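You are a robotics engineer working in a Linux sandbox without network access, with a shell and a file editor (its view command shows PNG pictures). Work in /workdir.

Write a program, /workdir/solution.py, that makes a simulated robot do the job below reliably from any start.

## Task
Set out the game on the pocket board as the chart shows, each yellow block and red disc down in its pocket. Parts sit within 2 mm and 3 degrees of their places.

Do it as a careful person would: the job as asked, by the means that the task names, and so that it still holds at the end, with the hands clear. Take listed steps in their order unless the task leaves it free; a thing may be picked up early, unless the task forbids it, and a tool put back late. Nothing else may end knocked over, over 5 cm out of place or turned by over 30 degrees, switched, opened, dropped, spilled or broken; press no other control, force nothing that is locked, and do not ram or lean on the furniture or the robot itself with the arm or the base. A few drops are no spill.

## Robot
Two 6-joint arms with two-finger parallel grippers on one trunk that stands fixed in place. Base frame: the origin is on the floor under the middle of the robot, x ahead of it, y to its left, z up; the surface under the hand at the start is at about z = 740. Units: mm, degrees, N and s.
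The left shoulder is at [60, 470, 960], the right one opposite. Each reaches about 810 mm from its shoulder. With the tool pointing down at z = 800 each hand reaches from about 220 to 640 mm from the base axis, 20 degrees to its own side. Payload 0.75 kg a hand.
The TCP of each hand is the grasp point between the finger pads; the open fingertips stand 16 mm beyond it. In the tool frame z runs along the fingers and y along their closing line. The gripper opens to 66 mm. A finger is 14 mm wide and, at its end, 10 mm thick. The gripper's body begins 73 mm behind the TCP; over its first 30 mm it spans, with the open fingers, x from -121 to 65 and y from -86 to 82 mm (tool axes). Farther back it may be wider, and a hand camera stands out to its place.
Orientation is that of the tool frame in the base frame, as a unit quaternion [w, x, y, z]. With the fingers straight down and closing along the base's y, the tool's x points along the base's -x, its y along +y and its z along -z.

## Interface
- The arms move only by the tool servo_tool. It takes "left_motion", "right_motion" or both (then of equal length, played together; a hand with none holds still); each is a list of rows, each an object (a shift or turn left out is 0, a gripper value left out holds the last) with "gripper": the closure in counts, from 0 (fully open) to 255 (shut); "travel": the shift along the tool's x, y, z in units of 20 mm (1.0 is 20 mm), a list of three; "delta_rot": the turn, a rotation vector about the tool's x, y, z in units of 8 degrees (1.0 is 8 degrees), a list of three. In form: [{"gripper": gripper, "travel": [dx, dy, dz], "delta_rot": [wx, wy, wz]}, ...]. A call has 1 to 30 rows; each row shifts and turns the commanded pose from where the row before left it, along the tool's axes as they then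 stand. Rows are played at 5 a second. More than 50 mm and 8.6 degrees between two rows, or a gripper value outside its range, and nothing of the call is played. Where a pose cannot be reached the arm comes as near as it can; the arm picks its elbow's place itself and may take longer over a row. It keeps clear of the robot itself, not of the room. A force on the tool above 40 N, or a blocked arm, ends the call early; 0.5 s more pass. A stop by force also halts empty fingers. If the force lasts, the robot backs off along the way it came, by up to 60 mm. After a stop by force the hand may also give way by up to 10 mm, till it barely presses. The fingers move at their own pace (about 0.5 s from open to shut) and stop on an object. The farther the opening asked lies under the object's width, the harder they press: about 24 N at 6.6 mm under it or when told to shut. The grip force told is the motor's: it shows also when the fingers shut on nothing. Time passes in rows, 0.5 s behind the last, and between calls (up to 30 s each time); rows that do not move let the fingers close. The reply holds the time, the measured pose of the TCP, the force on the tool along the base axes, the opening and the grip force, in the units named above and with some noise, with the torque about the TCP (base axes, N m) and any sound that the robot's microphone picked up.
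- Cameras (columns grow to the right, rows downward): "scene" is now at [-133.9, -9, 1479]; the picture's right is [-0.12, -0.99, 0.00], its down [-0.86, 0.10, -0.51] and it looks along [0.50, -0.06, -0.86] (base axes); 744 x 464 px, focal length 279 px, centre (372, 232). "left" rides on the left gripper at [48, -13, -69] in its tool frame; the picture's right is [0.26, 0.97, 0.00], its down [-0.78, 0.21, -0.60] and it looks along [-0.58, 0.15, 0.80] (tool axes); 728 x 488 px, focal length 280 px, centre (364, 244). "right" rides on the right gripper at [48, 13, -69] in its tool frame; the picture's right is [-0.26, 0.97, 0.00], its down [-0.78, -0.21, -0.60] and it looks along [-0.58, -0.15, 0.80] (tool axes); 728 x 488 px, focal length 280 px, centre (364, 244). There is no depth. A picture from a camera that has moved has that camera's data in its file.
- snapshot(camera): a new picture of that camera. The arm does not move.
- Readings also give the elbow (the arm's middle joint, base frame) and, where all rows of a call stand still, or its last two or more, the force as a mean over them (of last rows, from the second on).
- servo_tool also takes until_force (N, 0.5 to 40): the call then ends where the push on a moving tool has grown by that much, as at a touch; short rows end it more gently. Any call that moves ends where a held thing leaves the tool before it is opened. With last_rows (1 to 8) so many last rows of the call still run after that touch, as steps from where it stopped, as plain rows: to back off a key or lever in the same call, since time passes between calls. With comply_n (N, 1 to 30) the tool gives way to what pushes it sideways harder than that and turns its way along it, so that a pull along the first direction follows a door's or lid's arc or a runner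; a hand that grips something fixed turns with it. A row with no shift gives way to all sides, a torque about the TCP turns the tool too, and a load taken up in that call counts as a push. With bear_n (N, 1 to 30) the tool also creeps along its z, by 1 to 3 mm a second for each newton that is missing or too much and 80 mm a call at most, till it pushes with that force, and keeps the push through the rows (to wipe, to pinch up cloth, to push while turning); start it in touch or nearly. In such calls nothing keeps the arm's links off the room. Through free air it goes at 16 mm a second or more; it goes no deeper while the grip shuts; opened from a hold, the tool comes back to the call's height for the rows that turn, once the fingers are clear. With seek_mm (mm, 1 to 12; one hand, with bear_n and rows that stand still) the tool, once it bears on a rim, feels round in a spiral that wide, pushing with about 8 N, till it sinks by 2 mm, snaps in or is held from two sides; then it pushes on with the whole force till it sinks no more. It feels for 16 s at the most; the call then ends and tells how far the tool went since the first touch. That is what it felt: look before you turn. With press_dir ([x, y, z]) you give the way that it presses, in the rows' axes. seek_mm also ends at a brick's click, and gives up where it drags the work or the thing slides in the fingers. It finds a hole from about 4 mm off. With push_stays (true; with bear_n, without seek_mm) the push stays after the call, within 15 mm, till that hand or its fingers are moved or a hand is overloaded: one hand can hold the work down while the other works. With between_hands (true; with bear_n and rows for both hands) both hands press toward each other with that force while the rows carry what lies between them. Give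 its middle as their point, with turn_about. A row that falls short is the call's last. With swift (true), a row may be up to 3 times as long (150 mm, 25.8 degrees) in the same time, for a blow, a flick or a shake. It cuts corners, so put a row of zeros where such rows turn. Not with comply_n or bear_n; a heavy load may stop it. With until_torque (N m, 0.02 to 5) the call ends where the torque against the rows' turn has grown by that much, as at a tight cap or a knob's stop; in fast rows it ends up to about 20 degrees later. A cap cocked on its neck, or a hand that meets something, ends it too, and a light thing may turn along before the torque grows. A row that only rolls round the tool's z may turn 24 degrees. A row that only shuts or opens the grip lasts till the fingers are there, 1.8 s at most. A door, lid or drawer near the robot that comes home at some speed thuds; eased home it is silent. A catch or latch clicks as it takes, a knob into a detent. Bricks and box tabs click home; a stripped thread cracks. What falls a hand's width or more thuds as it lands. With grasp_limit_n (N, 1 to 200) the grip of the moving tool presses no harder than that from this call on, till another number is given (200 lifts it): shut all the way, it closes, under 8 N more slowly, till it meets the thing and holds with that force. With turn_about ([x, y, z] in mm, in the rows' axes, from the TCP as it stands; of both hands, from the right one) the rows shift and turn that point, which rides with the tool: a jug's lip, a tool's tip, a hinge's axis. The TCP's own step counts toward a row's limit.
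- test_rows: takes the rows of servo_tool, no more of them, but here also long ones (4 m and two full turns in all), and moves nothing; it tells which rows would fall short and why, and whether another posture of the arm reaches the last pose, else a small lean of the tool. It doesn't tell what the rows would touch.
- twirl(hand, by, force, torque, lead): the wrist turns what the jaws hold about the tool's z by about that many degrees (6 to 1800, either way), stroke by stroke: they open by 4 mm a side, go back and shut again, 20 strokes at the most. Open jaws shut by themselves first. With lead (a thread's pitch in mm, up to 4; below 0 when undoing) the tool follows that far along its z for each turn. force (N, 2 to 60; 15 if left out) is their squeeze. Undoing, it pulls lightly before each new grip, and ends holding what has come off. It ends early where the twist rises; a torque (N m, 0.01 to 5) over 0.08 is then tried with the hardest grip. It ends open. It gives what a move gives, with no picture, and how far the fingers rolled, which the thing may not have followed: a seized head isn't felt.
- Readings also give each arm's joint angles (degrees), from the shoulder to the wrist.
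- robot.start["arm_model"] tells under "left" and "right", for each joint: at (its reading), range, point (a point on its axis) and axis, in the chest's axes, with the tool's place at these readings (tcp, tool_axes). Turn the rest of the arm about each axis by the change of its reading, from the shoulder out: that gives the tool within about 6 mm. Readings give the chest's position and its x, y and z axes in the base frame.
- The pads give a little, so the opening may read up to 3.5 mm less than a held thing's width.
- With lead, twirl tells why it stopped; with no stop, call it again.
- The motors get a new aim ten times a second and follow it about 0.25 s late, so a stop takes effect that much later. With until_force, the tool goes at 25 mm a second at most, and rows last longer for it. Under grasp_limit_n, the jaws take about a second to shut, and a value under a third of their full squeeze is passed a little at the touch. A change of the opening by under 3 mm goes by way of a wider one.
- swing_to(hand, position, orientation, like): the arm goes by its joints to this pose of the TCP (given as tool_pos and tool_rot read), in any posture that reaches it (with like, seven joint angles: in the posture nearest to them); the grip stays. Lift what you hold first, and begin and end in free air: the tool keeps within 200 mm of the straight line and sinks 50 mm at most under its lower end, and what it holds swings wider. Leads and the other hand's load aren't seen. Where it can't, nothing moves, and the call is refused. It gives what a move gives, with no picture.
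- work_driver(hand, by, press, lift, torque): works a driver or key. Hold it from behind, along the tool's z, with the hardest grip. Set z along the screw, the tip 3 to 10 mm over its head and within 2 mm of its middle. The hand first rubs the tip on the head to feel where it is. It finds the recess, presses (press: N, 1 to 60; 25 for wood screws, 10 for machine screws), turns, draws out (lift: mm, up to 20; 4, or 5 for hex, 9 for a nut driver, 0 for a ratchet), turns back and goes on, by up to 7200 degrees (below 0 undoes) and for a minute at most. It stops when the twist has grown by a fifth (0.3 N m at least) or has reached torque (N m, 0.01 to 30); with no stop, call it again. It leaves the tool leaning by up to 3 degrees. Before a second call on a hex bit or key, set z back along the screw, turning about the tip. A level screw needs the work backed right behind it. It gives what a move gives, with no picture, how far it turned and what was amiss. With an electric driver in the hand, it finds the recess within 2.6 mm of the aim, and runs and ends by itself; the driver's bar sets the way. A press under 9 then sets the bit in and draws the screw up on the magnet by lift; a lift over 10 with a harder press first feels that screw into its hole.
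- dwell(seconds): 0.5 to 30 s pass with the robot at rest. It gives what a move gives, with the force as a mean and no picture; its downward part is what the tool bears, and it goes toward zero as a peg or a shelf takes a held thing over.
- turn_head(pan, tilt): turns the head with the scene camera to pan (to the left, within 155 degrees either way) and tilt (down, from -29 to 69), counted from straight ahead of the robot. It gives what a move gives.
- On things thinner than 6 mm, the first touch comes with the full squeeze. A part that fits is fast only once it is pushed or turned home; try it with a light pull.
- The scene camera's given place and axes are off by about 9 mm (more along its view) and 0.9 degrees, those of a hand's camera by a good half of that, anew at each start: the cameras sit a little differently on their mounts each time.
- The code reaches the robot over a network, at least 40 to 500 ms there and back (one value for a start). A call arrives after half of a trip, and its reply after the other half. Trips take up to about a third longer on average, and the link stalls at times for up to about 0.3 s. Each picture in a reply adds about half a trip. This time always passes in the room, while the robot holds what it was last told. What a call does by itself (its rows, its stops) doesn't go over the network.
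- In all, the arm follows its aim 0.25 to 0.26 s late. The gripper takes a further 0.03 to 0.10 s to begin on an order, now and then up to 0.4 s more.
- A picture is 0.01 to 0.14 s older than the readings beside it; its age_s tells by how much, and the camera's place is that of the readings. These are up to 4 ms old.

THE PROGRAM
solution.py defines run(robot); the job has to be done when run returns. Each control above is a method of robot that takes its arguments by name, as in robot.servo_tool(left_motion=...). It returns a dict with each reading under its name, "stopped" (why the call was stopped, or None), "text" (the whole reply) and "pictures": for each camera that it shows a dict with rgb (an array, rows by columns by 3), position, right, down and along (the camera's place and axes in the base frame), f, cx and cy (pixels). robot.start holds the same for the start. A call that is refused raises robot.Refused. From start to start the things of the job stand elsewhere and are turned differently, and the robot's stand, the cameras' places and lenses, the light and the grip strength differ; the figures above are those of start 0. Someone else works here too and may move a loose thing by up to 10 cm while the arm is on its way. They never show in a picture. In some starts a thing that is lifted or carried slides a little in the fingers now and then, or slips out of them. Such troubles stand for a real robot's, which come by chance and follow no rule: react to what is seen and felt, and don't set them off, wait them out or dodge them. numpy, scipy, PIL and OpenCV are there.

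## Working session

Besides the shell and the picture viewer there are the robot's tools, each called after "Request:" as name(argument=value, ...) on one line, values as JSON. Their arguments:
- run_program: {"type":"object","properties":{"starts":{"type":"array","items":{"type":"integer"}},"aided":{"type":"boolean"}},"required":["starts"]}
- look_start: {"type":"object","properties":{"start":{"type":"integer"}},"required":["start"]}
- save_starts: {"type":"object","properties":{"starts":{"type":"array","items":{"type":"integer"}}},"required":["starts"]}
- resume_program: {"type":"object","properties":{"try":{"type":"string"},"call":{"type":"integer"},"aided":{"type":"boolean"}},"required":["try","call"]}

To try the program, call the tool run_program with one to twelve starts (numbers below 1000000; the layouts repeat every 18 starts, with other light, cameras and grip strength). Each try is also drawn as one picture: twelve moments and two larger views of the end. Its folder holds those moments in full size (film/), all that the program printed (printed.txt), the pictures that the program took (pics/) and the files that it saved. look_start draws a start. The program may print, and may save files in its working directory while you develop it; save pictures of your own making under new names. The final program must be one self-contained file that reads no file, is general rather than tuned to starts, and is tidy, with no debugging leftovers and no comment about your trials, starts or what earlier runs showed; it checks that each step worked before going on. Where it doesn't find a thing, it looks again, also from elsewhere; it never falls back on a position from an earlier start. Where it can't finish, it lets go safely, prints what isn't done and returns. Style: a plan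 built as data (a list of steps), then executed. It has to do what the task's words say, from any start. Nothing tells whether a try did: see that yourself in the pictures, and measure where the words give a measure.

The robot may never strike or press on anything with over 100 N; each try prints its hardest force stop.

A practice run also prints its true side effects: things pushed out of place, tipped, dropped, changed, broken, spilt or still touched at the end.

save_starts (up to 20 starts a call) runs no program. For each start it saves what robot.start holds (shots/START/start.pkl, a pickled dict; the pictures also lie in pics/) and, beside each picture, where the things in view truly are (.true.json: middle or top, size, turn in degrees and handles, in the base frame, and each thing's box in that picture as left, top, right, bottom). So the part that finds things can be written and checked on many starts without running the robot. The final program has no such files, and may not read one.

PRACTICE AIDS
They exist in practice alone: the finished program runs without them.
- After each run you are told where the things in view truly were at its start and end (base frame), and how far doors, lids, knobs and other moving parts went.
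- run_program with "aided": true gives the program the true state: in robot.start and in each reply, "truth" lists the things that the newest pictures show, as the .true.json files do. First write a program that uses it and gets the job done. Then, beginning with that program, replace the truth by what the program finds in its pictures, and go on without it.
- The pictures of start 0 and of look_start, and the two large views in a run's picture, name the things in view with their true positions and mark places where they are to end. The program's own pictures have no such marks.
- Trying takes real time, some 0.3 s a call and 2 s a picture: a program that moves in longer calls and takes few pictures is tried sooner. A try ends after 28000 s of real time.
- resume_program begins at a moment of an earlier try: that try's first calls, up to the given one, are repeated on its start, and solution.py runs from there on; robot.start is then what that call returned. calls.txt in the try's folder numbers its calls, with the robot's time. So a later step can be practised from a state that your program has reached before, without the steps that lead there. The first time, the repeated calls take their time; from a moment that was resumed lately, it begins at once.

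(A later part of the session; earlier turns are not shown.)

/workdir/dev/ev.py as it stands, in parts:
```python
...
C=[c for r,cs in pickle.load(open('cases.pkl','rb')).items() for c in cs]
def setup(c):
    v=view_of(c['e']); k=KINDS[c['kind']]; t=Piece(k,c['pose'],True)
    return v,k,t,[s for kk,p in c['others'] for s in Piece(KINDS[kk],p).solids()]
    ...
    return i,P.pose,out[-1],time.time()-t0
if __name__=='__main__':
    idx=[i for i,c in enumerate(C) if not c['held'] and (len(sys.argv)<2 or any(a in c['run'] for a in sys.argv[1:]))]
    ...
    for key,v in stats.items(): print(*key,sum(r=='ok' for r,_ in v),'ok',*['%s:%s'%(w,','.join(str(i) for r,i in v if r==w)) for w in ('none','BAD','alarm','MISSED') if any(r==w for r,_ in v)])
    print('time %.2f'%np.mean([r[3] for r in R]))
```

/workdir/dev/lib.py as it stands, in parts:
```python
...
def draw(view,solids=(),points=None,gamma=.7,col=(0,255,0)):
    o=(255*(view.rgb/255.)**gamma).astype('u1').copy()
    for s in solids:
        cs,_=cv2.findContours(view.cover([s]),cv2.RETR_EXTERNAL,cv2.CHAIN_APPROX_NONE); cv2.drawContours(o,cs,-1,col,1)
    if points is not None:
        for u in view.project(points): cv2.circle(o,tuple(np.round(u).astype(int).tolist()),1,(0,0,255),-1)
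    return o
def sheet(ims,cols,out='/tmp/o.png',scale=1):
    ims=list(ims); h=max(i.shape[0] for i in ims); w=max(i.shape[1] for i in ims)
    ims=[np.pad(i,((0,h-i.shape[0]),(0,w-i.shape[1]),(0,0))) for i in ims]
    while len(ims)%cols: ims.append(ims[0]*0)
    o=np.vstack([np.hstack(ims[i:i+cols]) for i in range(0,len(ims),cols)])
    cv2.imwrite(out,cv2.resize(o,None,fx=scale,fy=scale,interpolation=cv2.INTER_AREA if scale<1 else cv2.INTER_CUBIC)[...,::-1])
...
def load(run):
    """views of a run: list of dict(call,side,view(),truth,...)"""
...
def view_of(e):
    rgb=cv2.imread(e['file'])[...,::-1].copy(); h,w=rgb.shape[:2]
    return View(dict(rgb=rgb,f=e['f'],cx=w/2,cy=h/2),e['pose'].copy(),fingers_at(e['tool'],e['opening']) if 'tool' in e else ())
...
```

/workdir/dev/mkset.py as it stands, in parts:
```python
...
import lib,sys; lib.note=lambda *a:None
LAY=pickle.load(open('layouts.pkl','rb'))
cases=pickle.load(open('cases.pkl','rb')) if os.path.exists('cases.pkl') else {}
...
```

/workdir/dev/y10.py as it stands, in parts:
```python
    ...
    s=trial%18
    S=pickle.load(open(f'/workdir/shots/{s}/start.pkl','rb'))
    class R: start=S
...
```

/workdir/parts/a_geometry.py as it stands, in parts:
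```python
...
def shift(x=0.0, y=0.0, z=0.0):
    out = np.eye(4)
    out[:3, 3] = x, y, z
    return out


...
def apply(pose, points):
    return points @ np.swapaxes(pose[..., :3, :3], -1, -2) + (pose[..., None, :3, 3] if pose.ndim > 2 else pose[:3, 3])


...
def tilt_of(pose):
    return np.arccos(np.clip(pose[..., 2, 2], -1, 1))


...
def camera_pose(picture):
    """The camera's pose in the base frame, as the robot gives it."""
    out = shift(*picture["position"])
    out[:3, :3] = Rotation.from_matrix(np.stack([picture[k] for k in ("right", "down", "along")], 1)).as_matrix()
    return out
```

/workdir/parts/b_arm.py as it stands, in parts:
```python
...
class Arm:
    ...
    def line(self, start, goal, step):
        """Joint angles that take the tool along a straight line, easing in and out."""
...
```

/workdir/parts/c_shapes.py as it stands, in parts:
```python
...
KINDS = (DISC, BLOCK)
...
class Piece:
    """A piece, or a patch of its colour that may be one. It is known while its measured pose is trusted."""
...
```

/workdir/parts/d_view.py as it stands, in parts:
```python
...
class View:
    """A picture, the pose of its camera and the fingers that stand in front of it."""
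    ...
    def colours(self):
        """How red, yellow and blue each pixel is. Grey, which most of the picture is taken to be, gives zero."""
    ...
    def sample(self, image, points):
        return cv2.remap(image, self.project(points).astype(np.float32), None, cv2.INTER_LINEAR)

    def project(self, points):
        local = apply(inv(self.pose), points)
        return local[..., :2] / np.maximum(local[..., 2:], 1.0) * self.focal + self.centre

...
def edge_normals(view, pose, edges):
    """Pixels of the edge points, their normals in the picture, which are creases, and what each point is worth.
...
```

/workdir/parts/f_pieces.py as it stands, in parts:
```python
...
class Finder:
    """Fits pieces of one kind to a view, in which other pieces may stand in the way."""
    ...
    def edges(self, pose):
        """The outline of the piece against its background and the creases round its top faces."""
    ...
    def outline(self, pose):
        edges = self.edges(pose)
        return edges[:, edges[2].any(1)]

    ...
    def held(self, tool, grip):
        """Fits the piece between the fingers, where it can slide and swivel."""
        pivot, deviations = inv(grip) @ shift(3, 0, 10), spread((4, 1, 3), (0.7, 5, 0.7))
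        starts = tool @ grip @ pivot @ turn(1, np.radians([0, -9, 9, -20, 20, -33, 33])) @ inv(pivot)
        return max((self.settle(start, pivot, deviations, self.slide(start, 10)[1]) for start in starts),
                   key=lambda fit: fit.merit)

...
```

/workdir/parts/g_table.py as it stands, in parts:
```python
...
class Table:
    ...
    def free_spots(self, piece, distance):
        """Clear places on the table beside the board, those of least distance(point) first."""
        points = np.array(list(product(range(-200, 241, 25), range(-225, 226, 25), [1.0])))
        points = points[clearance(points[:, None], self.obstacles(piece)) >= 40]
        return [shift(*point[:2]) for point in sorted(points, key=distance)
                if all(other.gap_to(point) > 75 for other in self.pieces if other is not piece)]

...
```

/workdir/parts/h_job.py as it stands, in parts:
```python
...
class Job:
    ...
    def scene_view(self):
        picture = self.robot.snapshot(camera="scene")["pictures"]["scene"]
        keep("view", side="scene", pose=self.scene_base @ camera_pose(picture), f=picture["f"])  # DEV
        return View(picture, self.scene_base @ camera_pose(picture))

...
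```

View /tmp/o.png

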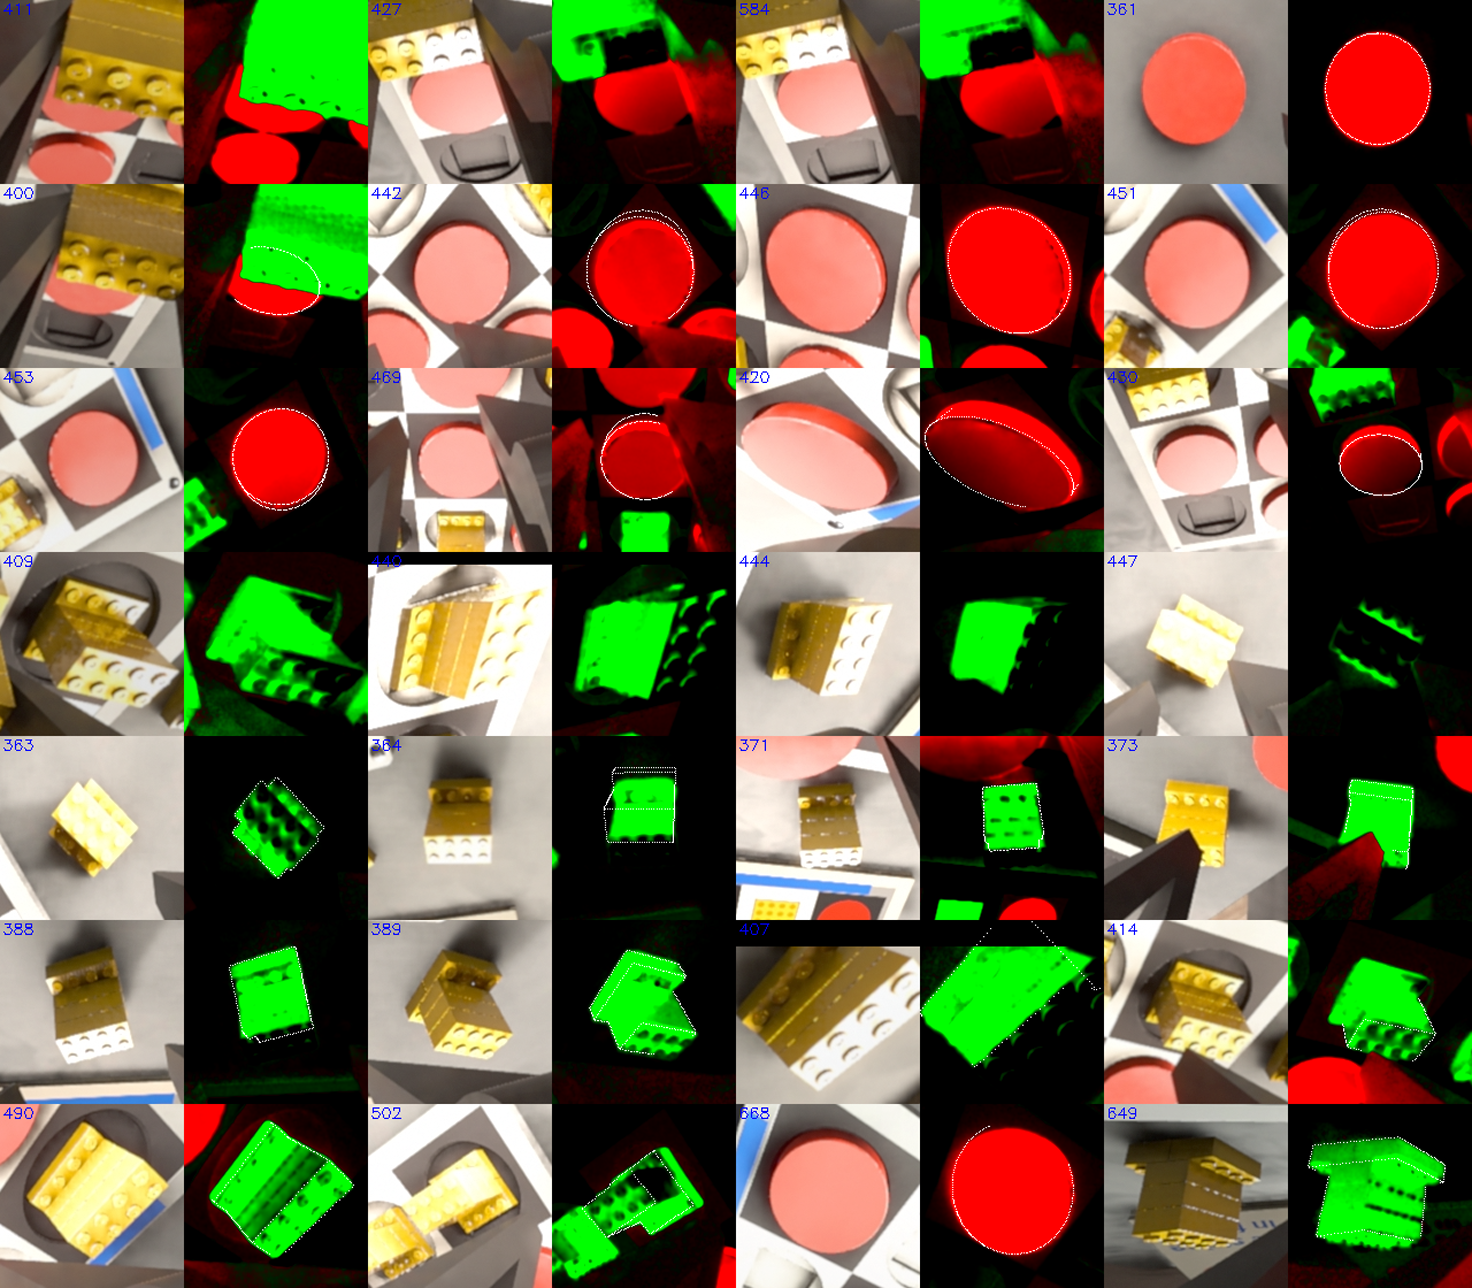

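```bash
cd /workdir; sed -n '108,181p' runs/018_start1/notes.txt | grep -v '^next\|^board' | cut -c1-260
```

```text
locate red [-48.25 274.34   0.12] tilt 0.5 yaw -0.0 d 151 sought 283 share 0.89 match 0.96
hold 0 3 lean 10 cost 0.1
reach 34 [ 1.85 -1.14  0.63] [ 0.1 -0.2  1.6]
reach 16 [ 2.31 -1.2   2.3 ] [ 1.3 -0.8  2.9]
reach 0 [ 2.14 -1.22  1.83] [ 0.9 -0.3  1.9]
reach [ 1.45 -0.93 -0.9 ] [ 1.3 -0.1  1.5]
width 47.9
-- 148 insert left [-62.  62.]
carry cost 0.8 margin 20
in hand 243 0.82 0.88 [-0.62  0.24  0.02 -0.92  2.9   0.24]
gate 0 [2.09 1.12 7.3 ] [-0.1  0.2  0.7] [0. 0.]
gate 1 [ 0.98 -2.75  7.86] [0.3 0.6 0.9] [-0.84 -0.45]
STOP 161 time_s: 407.4 | left_tool_pos: [260.4, -40.7, 817.0] | left_tool_rot: [0.062, 0.92, 0.374, -0.102] | left_force: [0.3, -2.1, 0.0] | left_ft_torque: [0.09, 0.0, -0.03] | left_gripper_width: 0.0 | left_finger_force: 25.8 | left_joint angles: [64.2, 44.1
TROUBLE 161 the left arm was stopped: stopped in row 8 (left hand): the held thing left the tool; the commanded pose is now the measured one
-- 165 survey
truth g(483, -41, 759, -29, 0) t(327, -162, 755, 101, 0) g(480, -167, 759, -15, 0) g(523, -331, 759, -176, 0) t(389, -99, 755, 118, 0) t(327, -100, 755, 115, 0) t(265, -38, 755, -89, 0) g(527, 71, 759, -66, 0) g(392, 87, 759, -100, 0)
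survey r[ -1. -62.]1.00 r[-1.  0.]1.00 r[62.  0.]1.00 y[ 65. 187.]1.00 y[128. 143.]1.00 y[155.  59.]1.00 y[153. -66.]1.00 y[256. -60.]1.00 r[-57.  72.]0.20 y[198. 177.]0.16 y[ 192. -231.]0.04
locate yellow [152.18 -66.62  -0.57] tilt 0.3 yaw 165.1 d 172 sought 225 share 0.78 match 1.00
locate yellow [155.4   58.83  -0.64] tilt 1.1 yaw 151.0 d 215 sought 254 share 0.92 match 1.00
locate yellow [250.8  -58.89   2.4 ] tilt 170.5 yaw 88.2 d 219 sought 147 share 0.90 match 0.88 loose
locate red [ -0.34 -62.22   9.2 ] tilt 1.0 yaw -0.0 d 169 sought 208 share 1.00 match 0.99
locate red [-0.29 -0.3   9.24] tilt 0.4 yaw 0.0 d 194 sought 208 share 0.86 match 0.87
locate yellow [262.26 -56.38 -11.45] tilt 159.8 yaw 67.4 d 184 sought 173 share 0.63 match 0.85 loose
locate red [62.16  0.34  9.15] tilt 0.2 yaw -0.0 d 169 sought 208 share 0.91 match 0.98
locate red [-61.07  61.64  10.12] tilt 0.3 yaw 0.0 d 165 sought 210 share 0.93 match 0.95
locate yellow [0. 0. 0.] tilt 0.0 yaw 0.0 d 254 sought 0 share 0.00 match 0.00 loose
locate yellow [0. 0. 0.] tilt 0.0 yaw 0.0 d 233 sought 0 share 0.00 match 0.00 loose
locate yellow [ 65.27 187.42  -0.44] tilt 0.4 yaw 79.9 d 170 sought 168 share 0.74 match 1.00
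locate yellow [199.77 171.6   -0.45] tilt 0.2 yaw 113.9 d 170 sought 219 share 0.72 match 1.00
aside yellow [262.26 -56.38   7.75] [np.float64(inf), np.float64(inf)]
-- 186 pick right yellow[152.19 -66.52] [ 62. -62.]
hold 2 3 lean 10 cost 0.3
locate yellow [152.3  -66.3    0.17] tilt 0.5 yaw 165.1 d 148 sought 196 share 0.73 match 0.92
hold 2 3 lean 10 cost 0.0
reach 34 [0.18 0.11 0.26] [-2.2 -1.8  1.8]
reach 16 [-1.93  0.49 -1.32] [-0.3 -0.2  0.4]
reach 0 [1.56 2.08 1.61] [0.2 0.3 0.3]
reach [1.26 1.59 0.1 ] [ 0.7 -0.3  1.1]
width 14.6
-- 197 insert right [ 62. -62.]
carry cost 0.0 margin 32
in hand 213 0.76 0.76 [-4.54  0.97 -3.56 -0.74 28.28  0.53]
gate 1 [-1.23  0.01  7.46] [-1.  -0.8  0.3] [0. 0.]
gate 2 [ 0.97 -0.06  8.49] [-0.8  0.1  1.7] [ 0.49 -0.  ]
gate 3 [-1.75 -1.03  5.71] [-3.6 -1.9  0.2] [0.1  0.02]
gate 4 [-0.56  0.31  7.8 ] [-0.6  0.1  1.9] [0.8  0.43]
lower [ 0.33 -0.43  2.75] [-1.1 -0.4  3.2]
push [ 0.65 -0.41  2.55] [-3.2 -3.1  8.4]
in hand 131 0.72 0.71 [  2.05  -1.43   4.99   0.34 -29.05  -0.37]
gate 5 [-0.05  0.45  7.46] [ 0.  -0.1  1.7] [0.8  0.43]
lower [ 1.36 -0.31  2.6 ] [ 0.8 -0.4  4.4]
push [ 1.47 -0.28  2.34] [-0.4 -1.7  7.1]
-- 234 check right yellow[ 63.4 -62.4]
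locate yellow [ 62.67 -61.28   9.71] tilt 7.7 yaw 0.9 d 144 sought 223 share 0.70 match 0.99 loose
TROUBLE 237 a yellow block does not lie as it should yet
-- 241 survey
```

```bash
cd /workdir; sed -n '145,172p;335,385p' runs/018_start4/notes.txt | grep -v '^board\|^survey' | cut -c1-230
```

```text
TROUBLE 192 there is no way to take a yellow block
-- 197 survey
truth g(582, -83, 759, 83, 0) t(488, -100, 755, -95, 0) g(474, -334, 759, 35, 0) g(473, 201, 759, 78, 0) t(427, -163, 755, -174, 0) t(426, -100, 755, 77, 0) t(364, -38, 755, 138, 0) g(686, 76, 759, 37, 0) g(578, 25, 759, 36, 0)
aside yellow [162.99  15.23   9.49] [np.float64(inf), np.float64(inf)]
next yellow [259.52 175.  ] (1, -1) 37.0 [('left', array([-200.,  125.])), ('right', array([ 62., -62.]))]
next yellow [154.33 122.82] (1, 1) 13.6 [('left', array([62., 62.]))]
next yellow [ 46.61 300.58] (0, 1) 4.5 [('left', array([ 0., 62.]))]
next yellow [  46.38 -234.38] (-1, -1) 0.0 [('right', array([-62., -62.]))]
-- 198 pick left yellow[259.52 175.  ] [-200.  125.]
hold 3 14 lean 52 cost 37.2
locate yellow [260.26 174.14  -1.75] tilt 0.5 yaw 37.1 d 160 sought 227 share 0.74 match 0.95
hold 3 14 lean 52 cost 39.9
reach 34 [1.37 1.66 0.35] [-5.3  3.3  1.6]
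reach 16 [ 0.02  0.23 -0.22] [-4.6  1.7  2.2]
reach 0 [ 0.14 -0.25  0.57] [-4.3  1.4  1.2]
width 33.4
-- 207 set_down left [-200.  125.]
in hand 195 0.76 0.94 [-0.07 -0.42  0.93 -1.62 -0.02  0.22]
carry cost 8.5 margin 17
down [ 1.71 -1.55 -3.04] [-2.   2.7  1.8]
-- 217 check left yellow[-197.05  121.61]
locate yellow [0. 0. 0.] tilt 0.0 yaw 0.0 d 198 sought 0 share 0.00 match 0.00 loose
TROUBLE 220 a yellow block does not lie as it should yet
-- 225 survey
width 14.6
-- 428 insert left [ 0. 62.]
carry cost 2.1 margin 10
in hand 134 0.84 0.97 [-0.71 -0.16 -0.81  0.36 -0.26 -0.32]
gate 0 [0.51 0.18 7.46] [ 1.  -1.   0.7] [0. 0.]
lower [ 0.89 -0.38  3.05] [ 1.2 -0.9  1.4]
push [-0.4  -0.7   0.14] [ 0.  -0.2  1.5]
-- 438 check left yellow[-0.53 61.49]
locate yellow [-0.27 62.79  4.09] tilt 0.3 yaw 90.1 d 148 sought 180 share 0.87 match 0.95
-- 441 pick right yellow[ -74.86 -145.67] [-62. -62.]
hold 0 3 lean 10 cost 0.1
locate yellow [ -75.69 -144.63   -0.13] tilt 0.1 yaw 30.1 d 159 sought 230 share 0.81 match 0.99
hold 0 3 lean 10 cost 0.1
reach 34 [0.61 0.44 0.53] [0.9 0.  0.8]
reach 16 [0.69 0.84 0.71] [1.1 0.9 1. ]
reach 0 [0.3 1.1 1. ] [1.1 0.7 1.7]
width 14.7
-- 451 insert right [-62. -62.]
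carry cost 0.3 margin 34
in hand 133 0.74 0.94 [-0.25  0.26  0.27 -0.08  2.24  0.16]
gate 0 [0.78 1.24 8.09] [0.6 0.3 1.9] [0. 0.]
gate 1 [ 1.13 -0.09  8.48] [0.2 0.6 1.8] [-0.31 -0.5 ]
gate 2 [ 0.21 -0.94  8.07] [0.3 0.8 1.6] [-0.76 -0.46]
gate 3 [-0.29  0.25  8.91] [ 0.1 -0.2  1.5] [-0.85 -0.08]
lower [-0.13  0.63  1.35] [0.1 0.6 1.1]
push [-0.32  0.54  0.65] [-0.7 -1.   5.5]
-- 476 check right yellow[-62.55 -61.79]
locate yellow [-62.26 -60.71   7.94] tilt 1.8 yaw 0.1 d 154 sought 199 share 0.68 match 0.87 loose
TROUBLE 479 a yellow block does not lie as it should yet
-- 483 survey
truth g(365, -162, 763, 0, 0) t(488, -100, 755, -95, 0) g(489, -162, 763, 90, 0) g(427, -38, 763, 90, 0) t(427, -163, 755, -174, 0) t(426, -100, 755, 77, 0) t(364, -38, 755, 138, 0) g(489, -37, 763, 0, 0)
locate yellow [-62.67 -61.79   4.75] tilt 0.5 yaw 1.0 d 171 sought 177 share 0.83 match 1.00
aside yellow [191.49 396.98  19.17] [np.float64(inf), np.float64(inf)]
-- 490 survey
truth g(365, -162, 763, 0, 0) t(488, -100, 755, -95, 0) g(489, -162, 763, 90, 0) g(427, -38, 763, 90, 0) t(427, -163, 755, -174, 0) t(426, -100, 755, 77, 0) t(364, -38, 755, 138, 0) g(489, -37, 763, 0, 0)
locate red [ -0.55 -62.4    9.03] tilt 0.2 yaw -0.0 d 167 sought 208 share 1.00 match 1.00
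locate red [-1.5  -1.62 11.8 ] tilt 1.6 yaw 0.0 d 172 sought 213 share 1.00 match 0.93 loose
locate yellow [0. 0. 0.] tilt 0.0 yaw 0.0 d 172 sought 0 share 0.00 match 0.00 loose
locate yellow [ 61.22 -61.35   4.15] tilt 0.5 yaw 90.1 d 169 sought 176 share 0.91 match 0.99
locate yellow [-62.95 -61.67   4.35] tilt 0.5 yaw 0.0 d 169 sought 138 share 0.80 match 0.99
```

```bash
cd /workdir/dev; cat > z2.py <<'E'
from lib import *
LAY=pickle.load(open('layouts.pkl','rb')); ims=[]
for s in range(18):
    S=pickle.load(open(f'/workdir/shots/{s}/start.pkl','rb')); p=S['pictures']['scene']; b=LAY[s]['board']
    v=View(p,shift(-b[0],-b[1],-740)@camera_pose(p))
    g=np.stack(np.meshgrid(np.arange(480,-260,-3.),np.arange(520,-420,-3.),0,indexing='ij'),-1)[:,:,0]
    im=(255*(np.clip(v.sample(v.rgb,g),0,255)/255)**.7).astype('u1')
    for x in (-200,-100,0,100,200): cv2.line(im,(int((520+330)/3),int((480-x)/3)),(int((520+420)/3),int((480-x)/3)),(0,255,0),1)
    for y in (-300,-200,200,300): cv2.line(im,(int((520-y)/3),225),(int((520-y)/3),246),(0,255,0),1)
    cv2.putText(im,str(s),(2,14),0,.5,(255,0,0),2); ims.append(im)
sheet(ims,5)
P=np.array([np.array(t['centre'][:2])-LAY[s]['board'][:2] for s in range(18) for t in LAY[s]['things'] if 'chart' not in t['name']]); print(P.min(0),P.max(0))
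E
python3 z2.py
```

```text
[-134.25 -266.74] [255.72 319.36]
```

View /tmp/o.png

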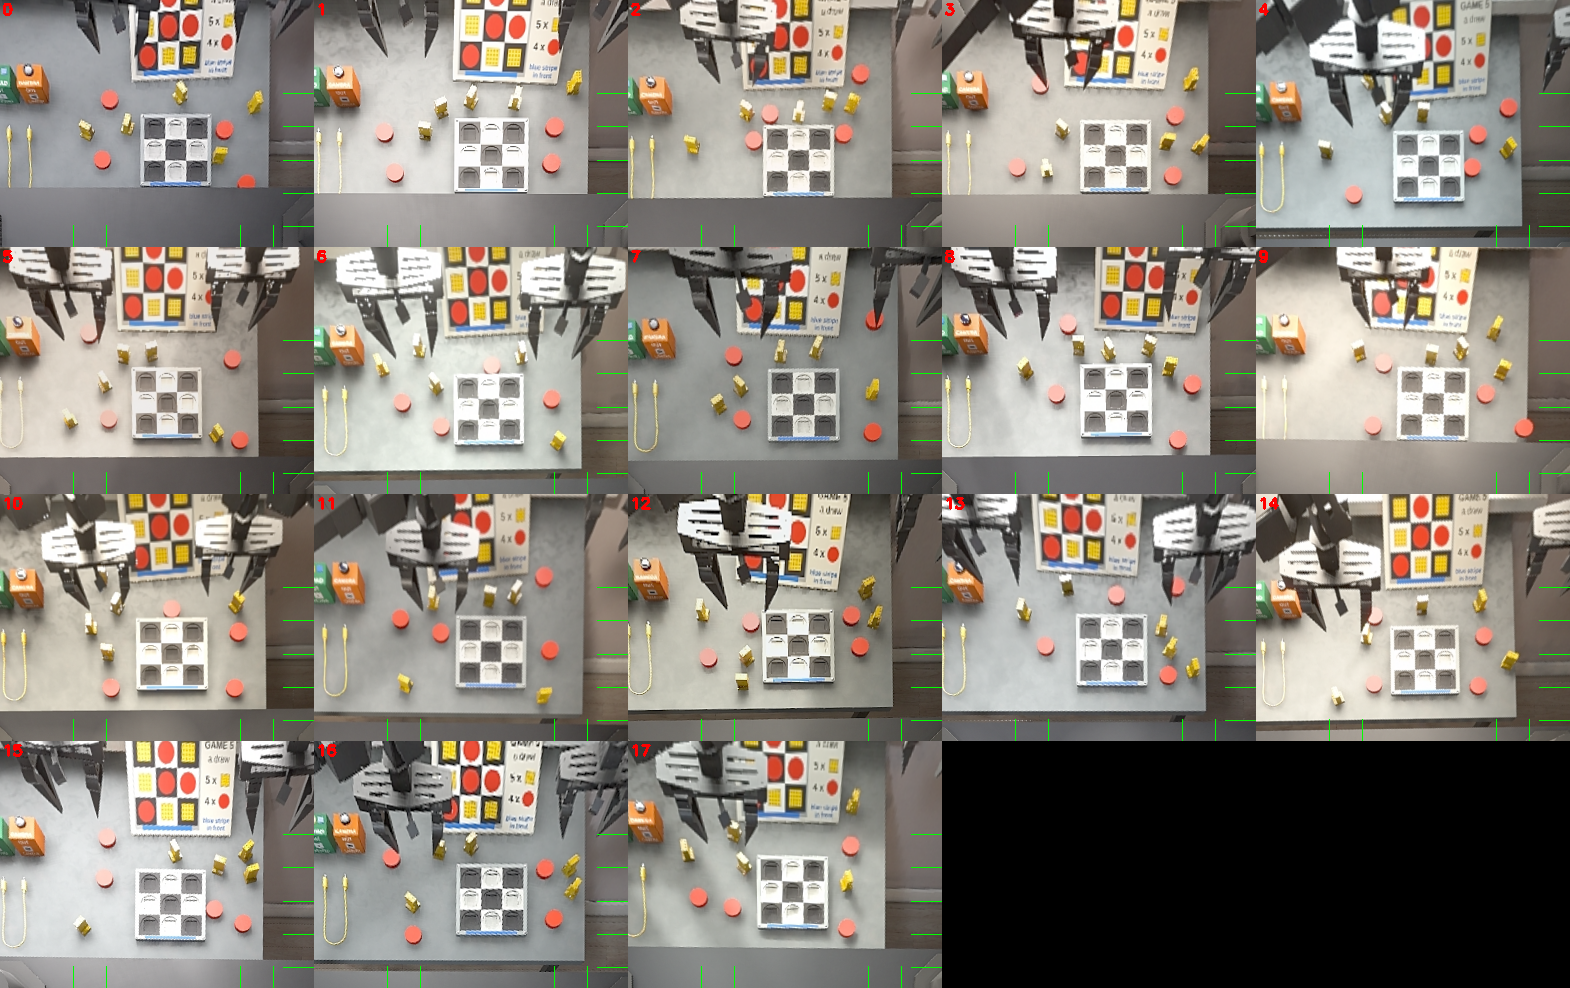

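```bash
cd /workdir/dev; sed -i 's/product(range(-200, 241, 25), range(-225, 226, 25), \[1.0\])/product(range(-125, 241, 25), range(-225, 276, 25), [1.0])/' ../parts/g_table.py; cat > eh.py <<'E'
from ev import *
def oneh(i):
    c=C[i]; v,k,t,others=setup(c); e=c['e']; t0=time.time()
    rng=np.random.default_rng(i); grip=e['grip']
    f=Finder(v,k,others).held(e['tool'],grip)
    return i,f.pose,f.share,f.match,f.merit,time.time()-t0
if __name__=='__main__':
    idx=[i for i,c in enumerate(C) if c['held'] and (len(sys.argv)<2 or any(a in c['run'] for a in sys.argv[1:]))]
    R=Pool(2).map(oneh,idx); ims=[]
    for i,P,sh,ma,me,dt in R:
        c=C[i]; k=KINDS[c['kind']]; t=Piece(k,c['pose']); d=Piece(k,P).middle-t.middle
        bad=norm(d[:2])>1.3 or abs(d[2])>1.3 or abs(np.degrees(tilt_of(P))-c['tilt'])>2 or me<1.2
        if bad: print(i,c['run'],c['e']['call'],k.colour,d,'tilt %.1f/%d share %.2f match %.2f'%(np.degrees(tilt_of(P)),c['tilt'],sh,ma))
        if bad and len(ims)<24:
            v=view_of(c['e']); o=draw(v,gamma=.8); m=Finder(v,k,[]).edges(P)
            for u in v.project(apply(P,m[0])): cv2.circle(o,tuple(np.round(u).astype(int).tolist()),1,(0,0,255),-1)
            o=o[20:380,210:520].copy(); cv2.putText(o,str(i),(2,14),0,.5,(255,0,0),2); ims.append(o)
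    print(len(R),'time %.2f'%np.mean([r[-1] for r in R]))
    if ims: sheet(ims,6,scale=.85)
E
export OMP_NUM_THREADS=1 OPENBLAS_NUM_THREADS=1; python3 eh.py
```

```text
30 017_start0 155 red [ 0.6   0.84 -1.36] tilt 0.7/0 share 0.94 match 0.94
35 017_start0 182 red [ 1.11 -0.87 -1.07] tilt 1.0/0 share 0.95 match 0.93
130 018_start1 152 red [ 0.81 -0.35  0.8 ] tilt 3.3/1 share 0.81 match 0.88
143 018_start1 200 yellow [-5.17 -1.03 -5.64] tilt 28.2/1 share 0.75 match 0.76
145 018_start1 227 yellow [ 0.21 -0.1  -0.07] tilt 29.0/29 share 0.72 match 0.71
309 018_start4 328 yellow [ 7.79 -1.23 -3.53] tilt 107.0/1 share 0.49 match 0.80
312 018_start4 357 yellow [ 0.25 -0.12 -0.79] tilt 3.4/0 share 0.82 match 0.94
320 018_start4 395 yellow [-0.24 -1.58 -1.71] tilt 7.9/1 share 0.77 match 0.97
324 018_start4 431 yellow [ 0.88 -1.15 -1.18] tilt 0.5/1 share 0.84 match 0.97
332 018_start4 454 yellow [ 0.13 -0.12  0.12] tilt 2.3/0 share 0.73 match 0.94
398 018_start5 213 yellow [-0.36 -0.55  0.68] tilt 4.6/1 share 0.68 match 0.97
399 018_start5 226 yellow [ 0.03 -0.92  0.51] tilt 0.3/3 share 0.67 match 0.97
402 018_start5 235 yellow [-0.01 -0.33 -0.03] tilt 0.2/4 share 0.70 match 0.97
419 018_start5 293 yellow [-0.46 -0.36  0.89] tilt 6.4/1 share 0.80 match 0.38
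586 018_start5 846 yellow [-0.29 -0.96  2.35] tilt 5.5/6 share 0.85 match 0.97
588 018_start5 857 yellow [0.75 0.84 0.08] tilt 4.4/1 share 0.68 match 0.96
665 018_start6 156 red [-0.15  0.32 -0.12] tilt 3.5/1 share 0.80 match 0.94
667 018_start6 164 red [0.02 0.17 0.13] tilt 0.8/3 share 0.85 match 0.94
59 time 0.68
```

View /tmp/o.png

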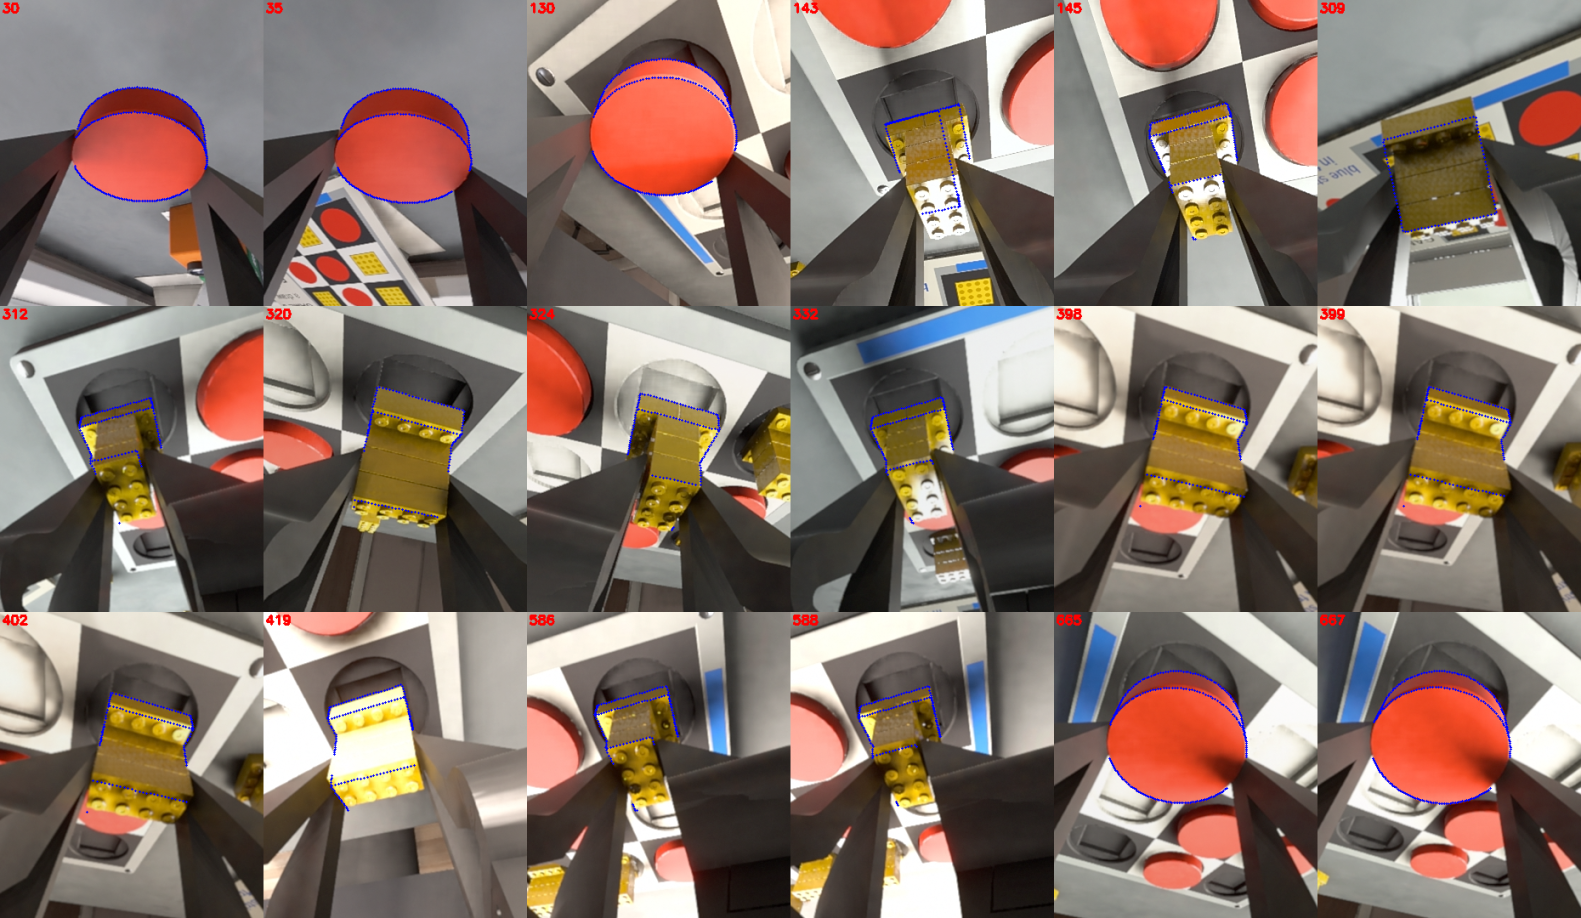

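```bash
cd /workdir/dev; cat > z3.py <<'E'
from ev import *
for i in (442,192,453,420,430,264,341,668):
    c=C[i]; v,k,t,o=setup(c); m=Finder(v,k,o).outline(t.pose); px,n,_,_=edge_normals(v,t.pose,m)
    st=np.arange(-6,11,2.)
    for name,im in (('chr',v.colours['red']),('gry',v.grey)):
        pr=cv2.remap(im,(px+st[:,None,None]*n).astype('f4'),None,cv2.INTER_LINEAR)
        print(i,name,*[np.round(np.percentile(pr,q,axis=1)).astype(int) for q in ((10,50,90) if name=='chr' else (50,))])
E
python3 z3.py
```

```text
442 chr [ 85  85  80  61  31  14  -8 -16 -16] [90 89 90 76 41 22 17 14 12] [ 95  96  98 101  73  33  19  16  13]
442 gry [179 179 178 137  81  86  93  95  98]
192 chr [107 107  96  62  26  17  12   7   4] [114 114 112  83  35  19  16  13  11] [118 120 121 115  58  24  18  15  14]
192 gry [173 173 171 121  88  92  94  98 101]
453 chr [78 76 74 62 35 18 12  3 -8] [106 105 101  78  44  20  14  11   8] [123 123 114  94  51  27  16  12  11]
453 gry [152 151 148 113  63  60  62  72  93]
420 chr [ 30  27   9 -21 -24 -24 -24 -24 -24] [ 38  37  26  14 -19 -24 -24 -20 -16] [64 67 71 63 38 24 17 12  9]
420 gry [209 209 212 212 247 254 253 248 245]
430 chr [ 24  22  14 -11 -17 -17 -17 -17 -15] [ 35  33  29   8 -14 -17 -15  -4   7] [62 63 66 38 18 11  9  8  9]
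430 gry [216 217 217 232 249 253 248 200 152]
264 chr [95 96 86 42 19 15 11  5  1] [ 98 102 101  68  33  18  14  12  10] [113 116 116 102  70  31  20  19  13]
264 gry [169 166 157 116  83  75  79  82  86]
341 chr [103 102  91  51  19  11   5   2   2] [105 105  98  66  33  17  12   9   7] [111 111 110 100  72  30  16  12  10]
341 gry [169 167 163 124  90  76  86  92  93]
668 chr [111 110  99  59  18   0  -2  -3  -3] [115 114 104  71  35  17  11   8   5] [119 118 110  83  46  28  18  13  10]
668 gry [167 166 161 131 104  93  96 101 140]
```

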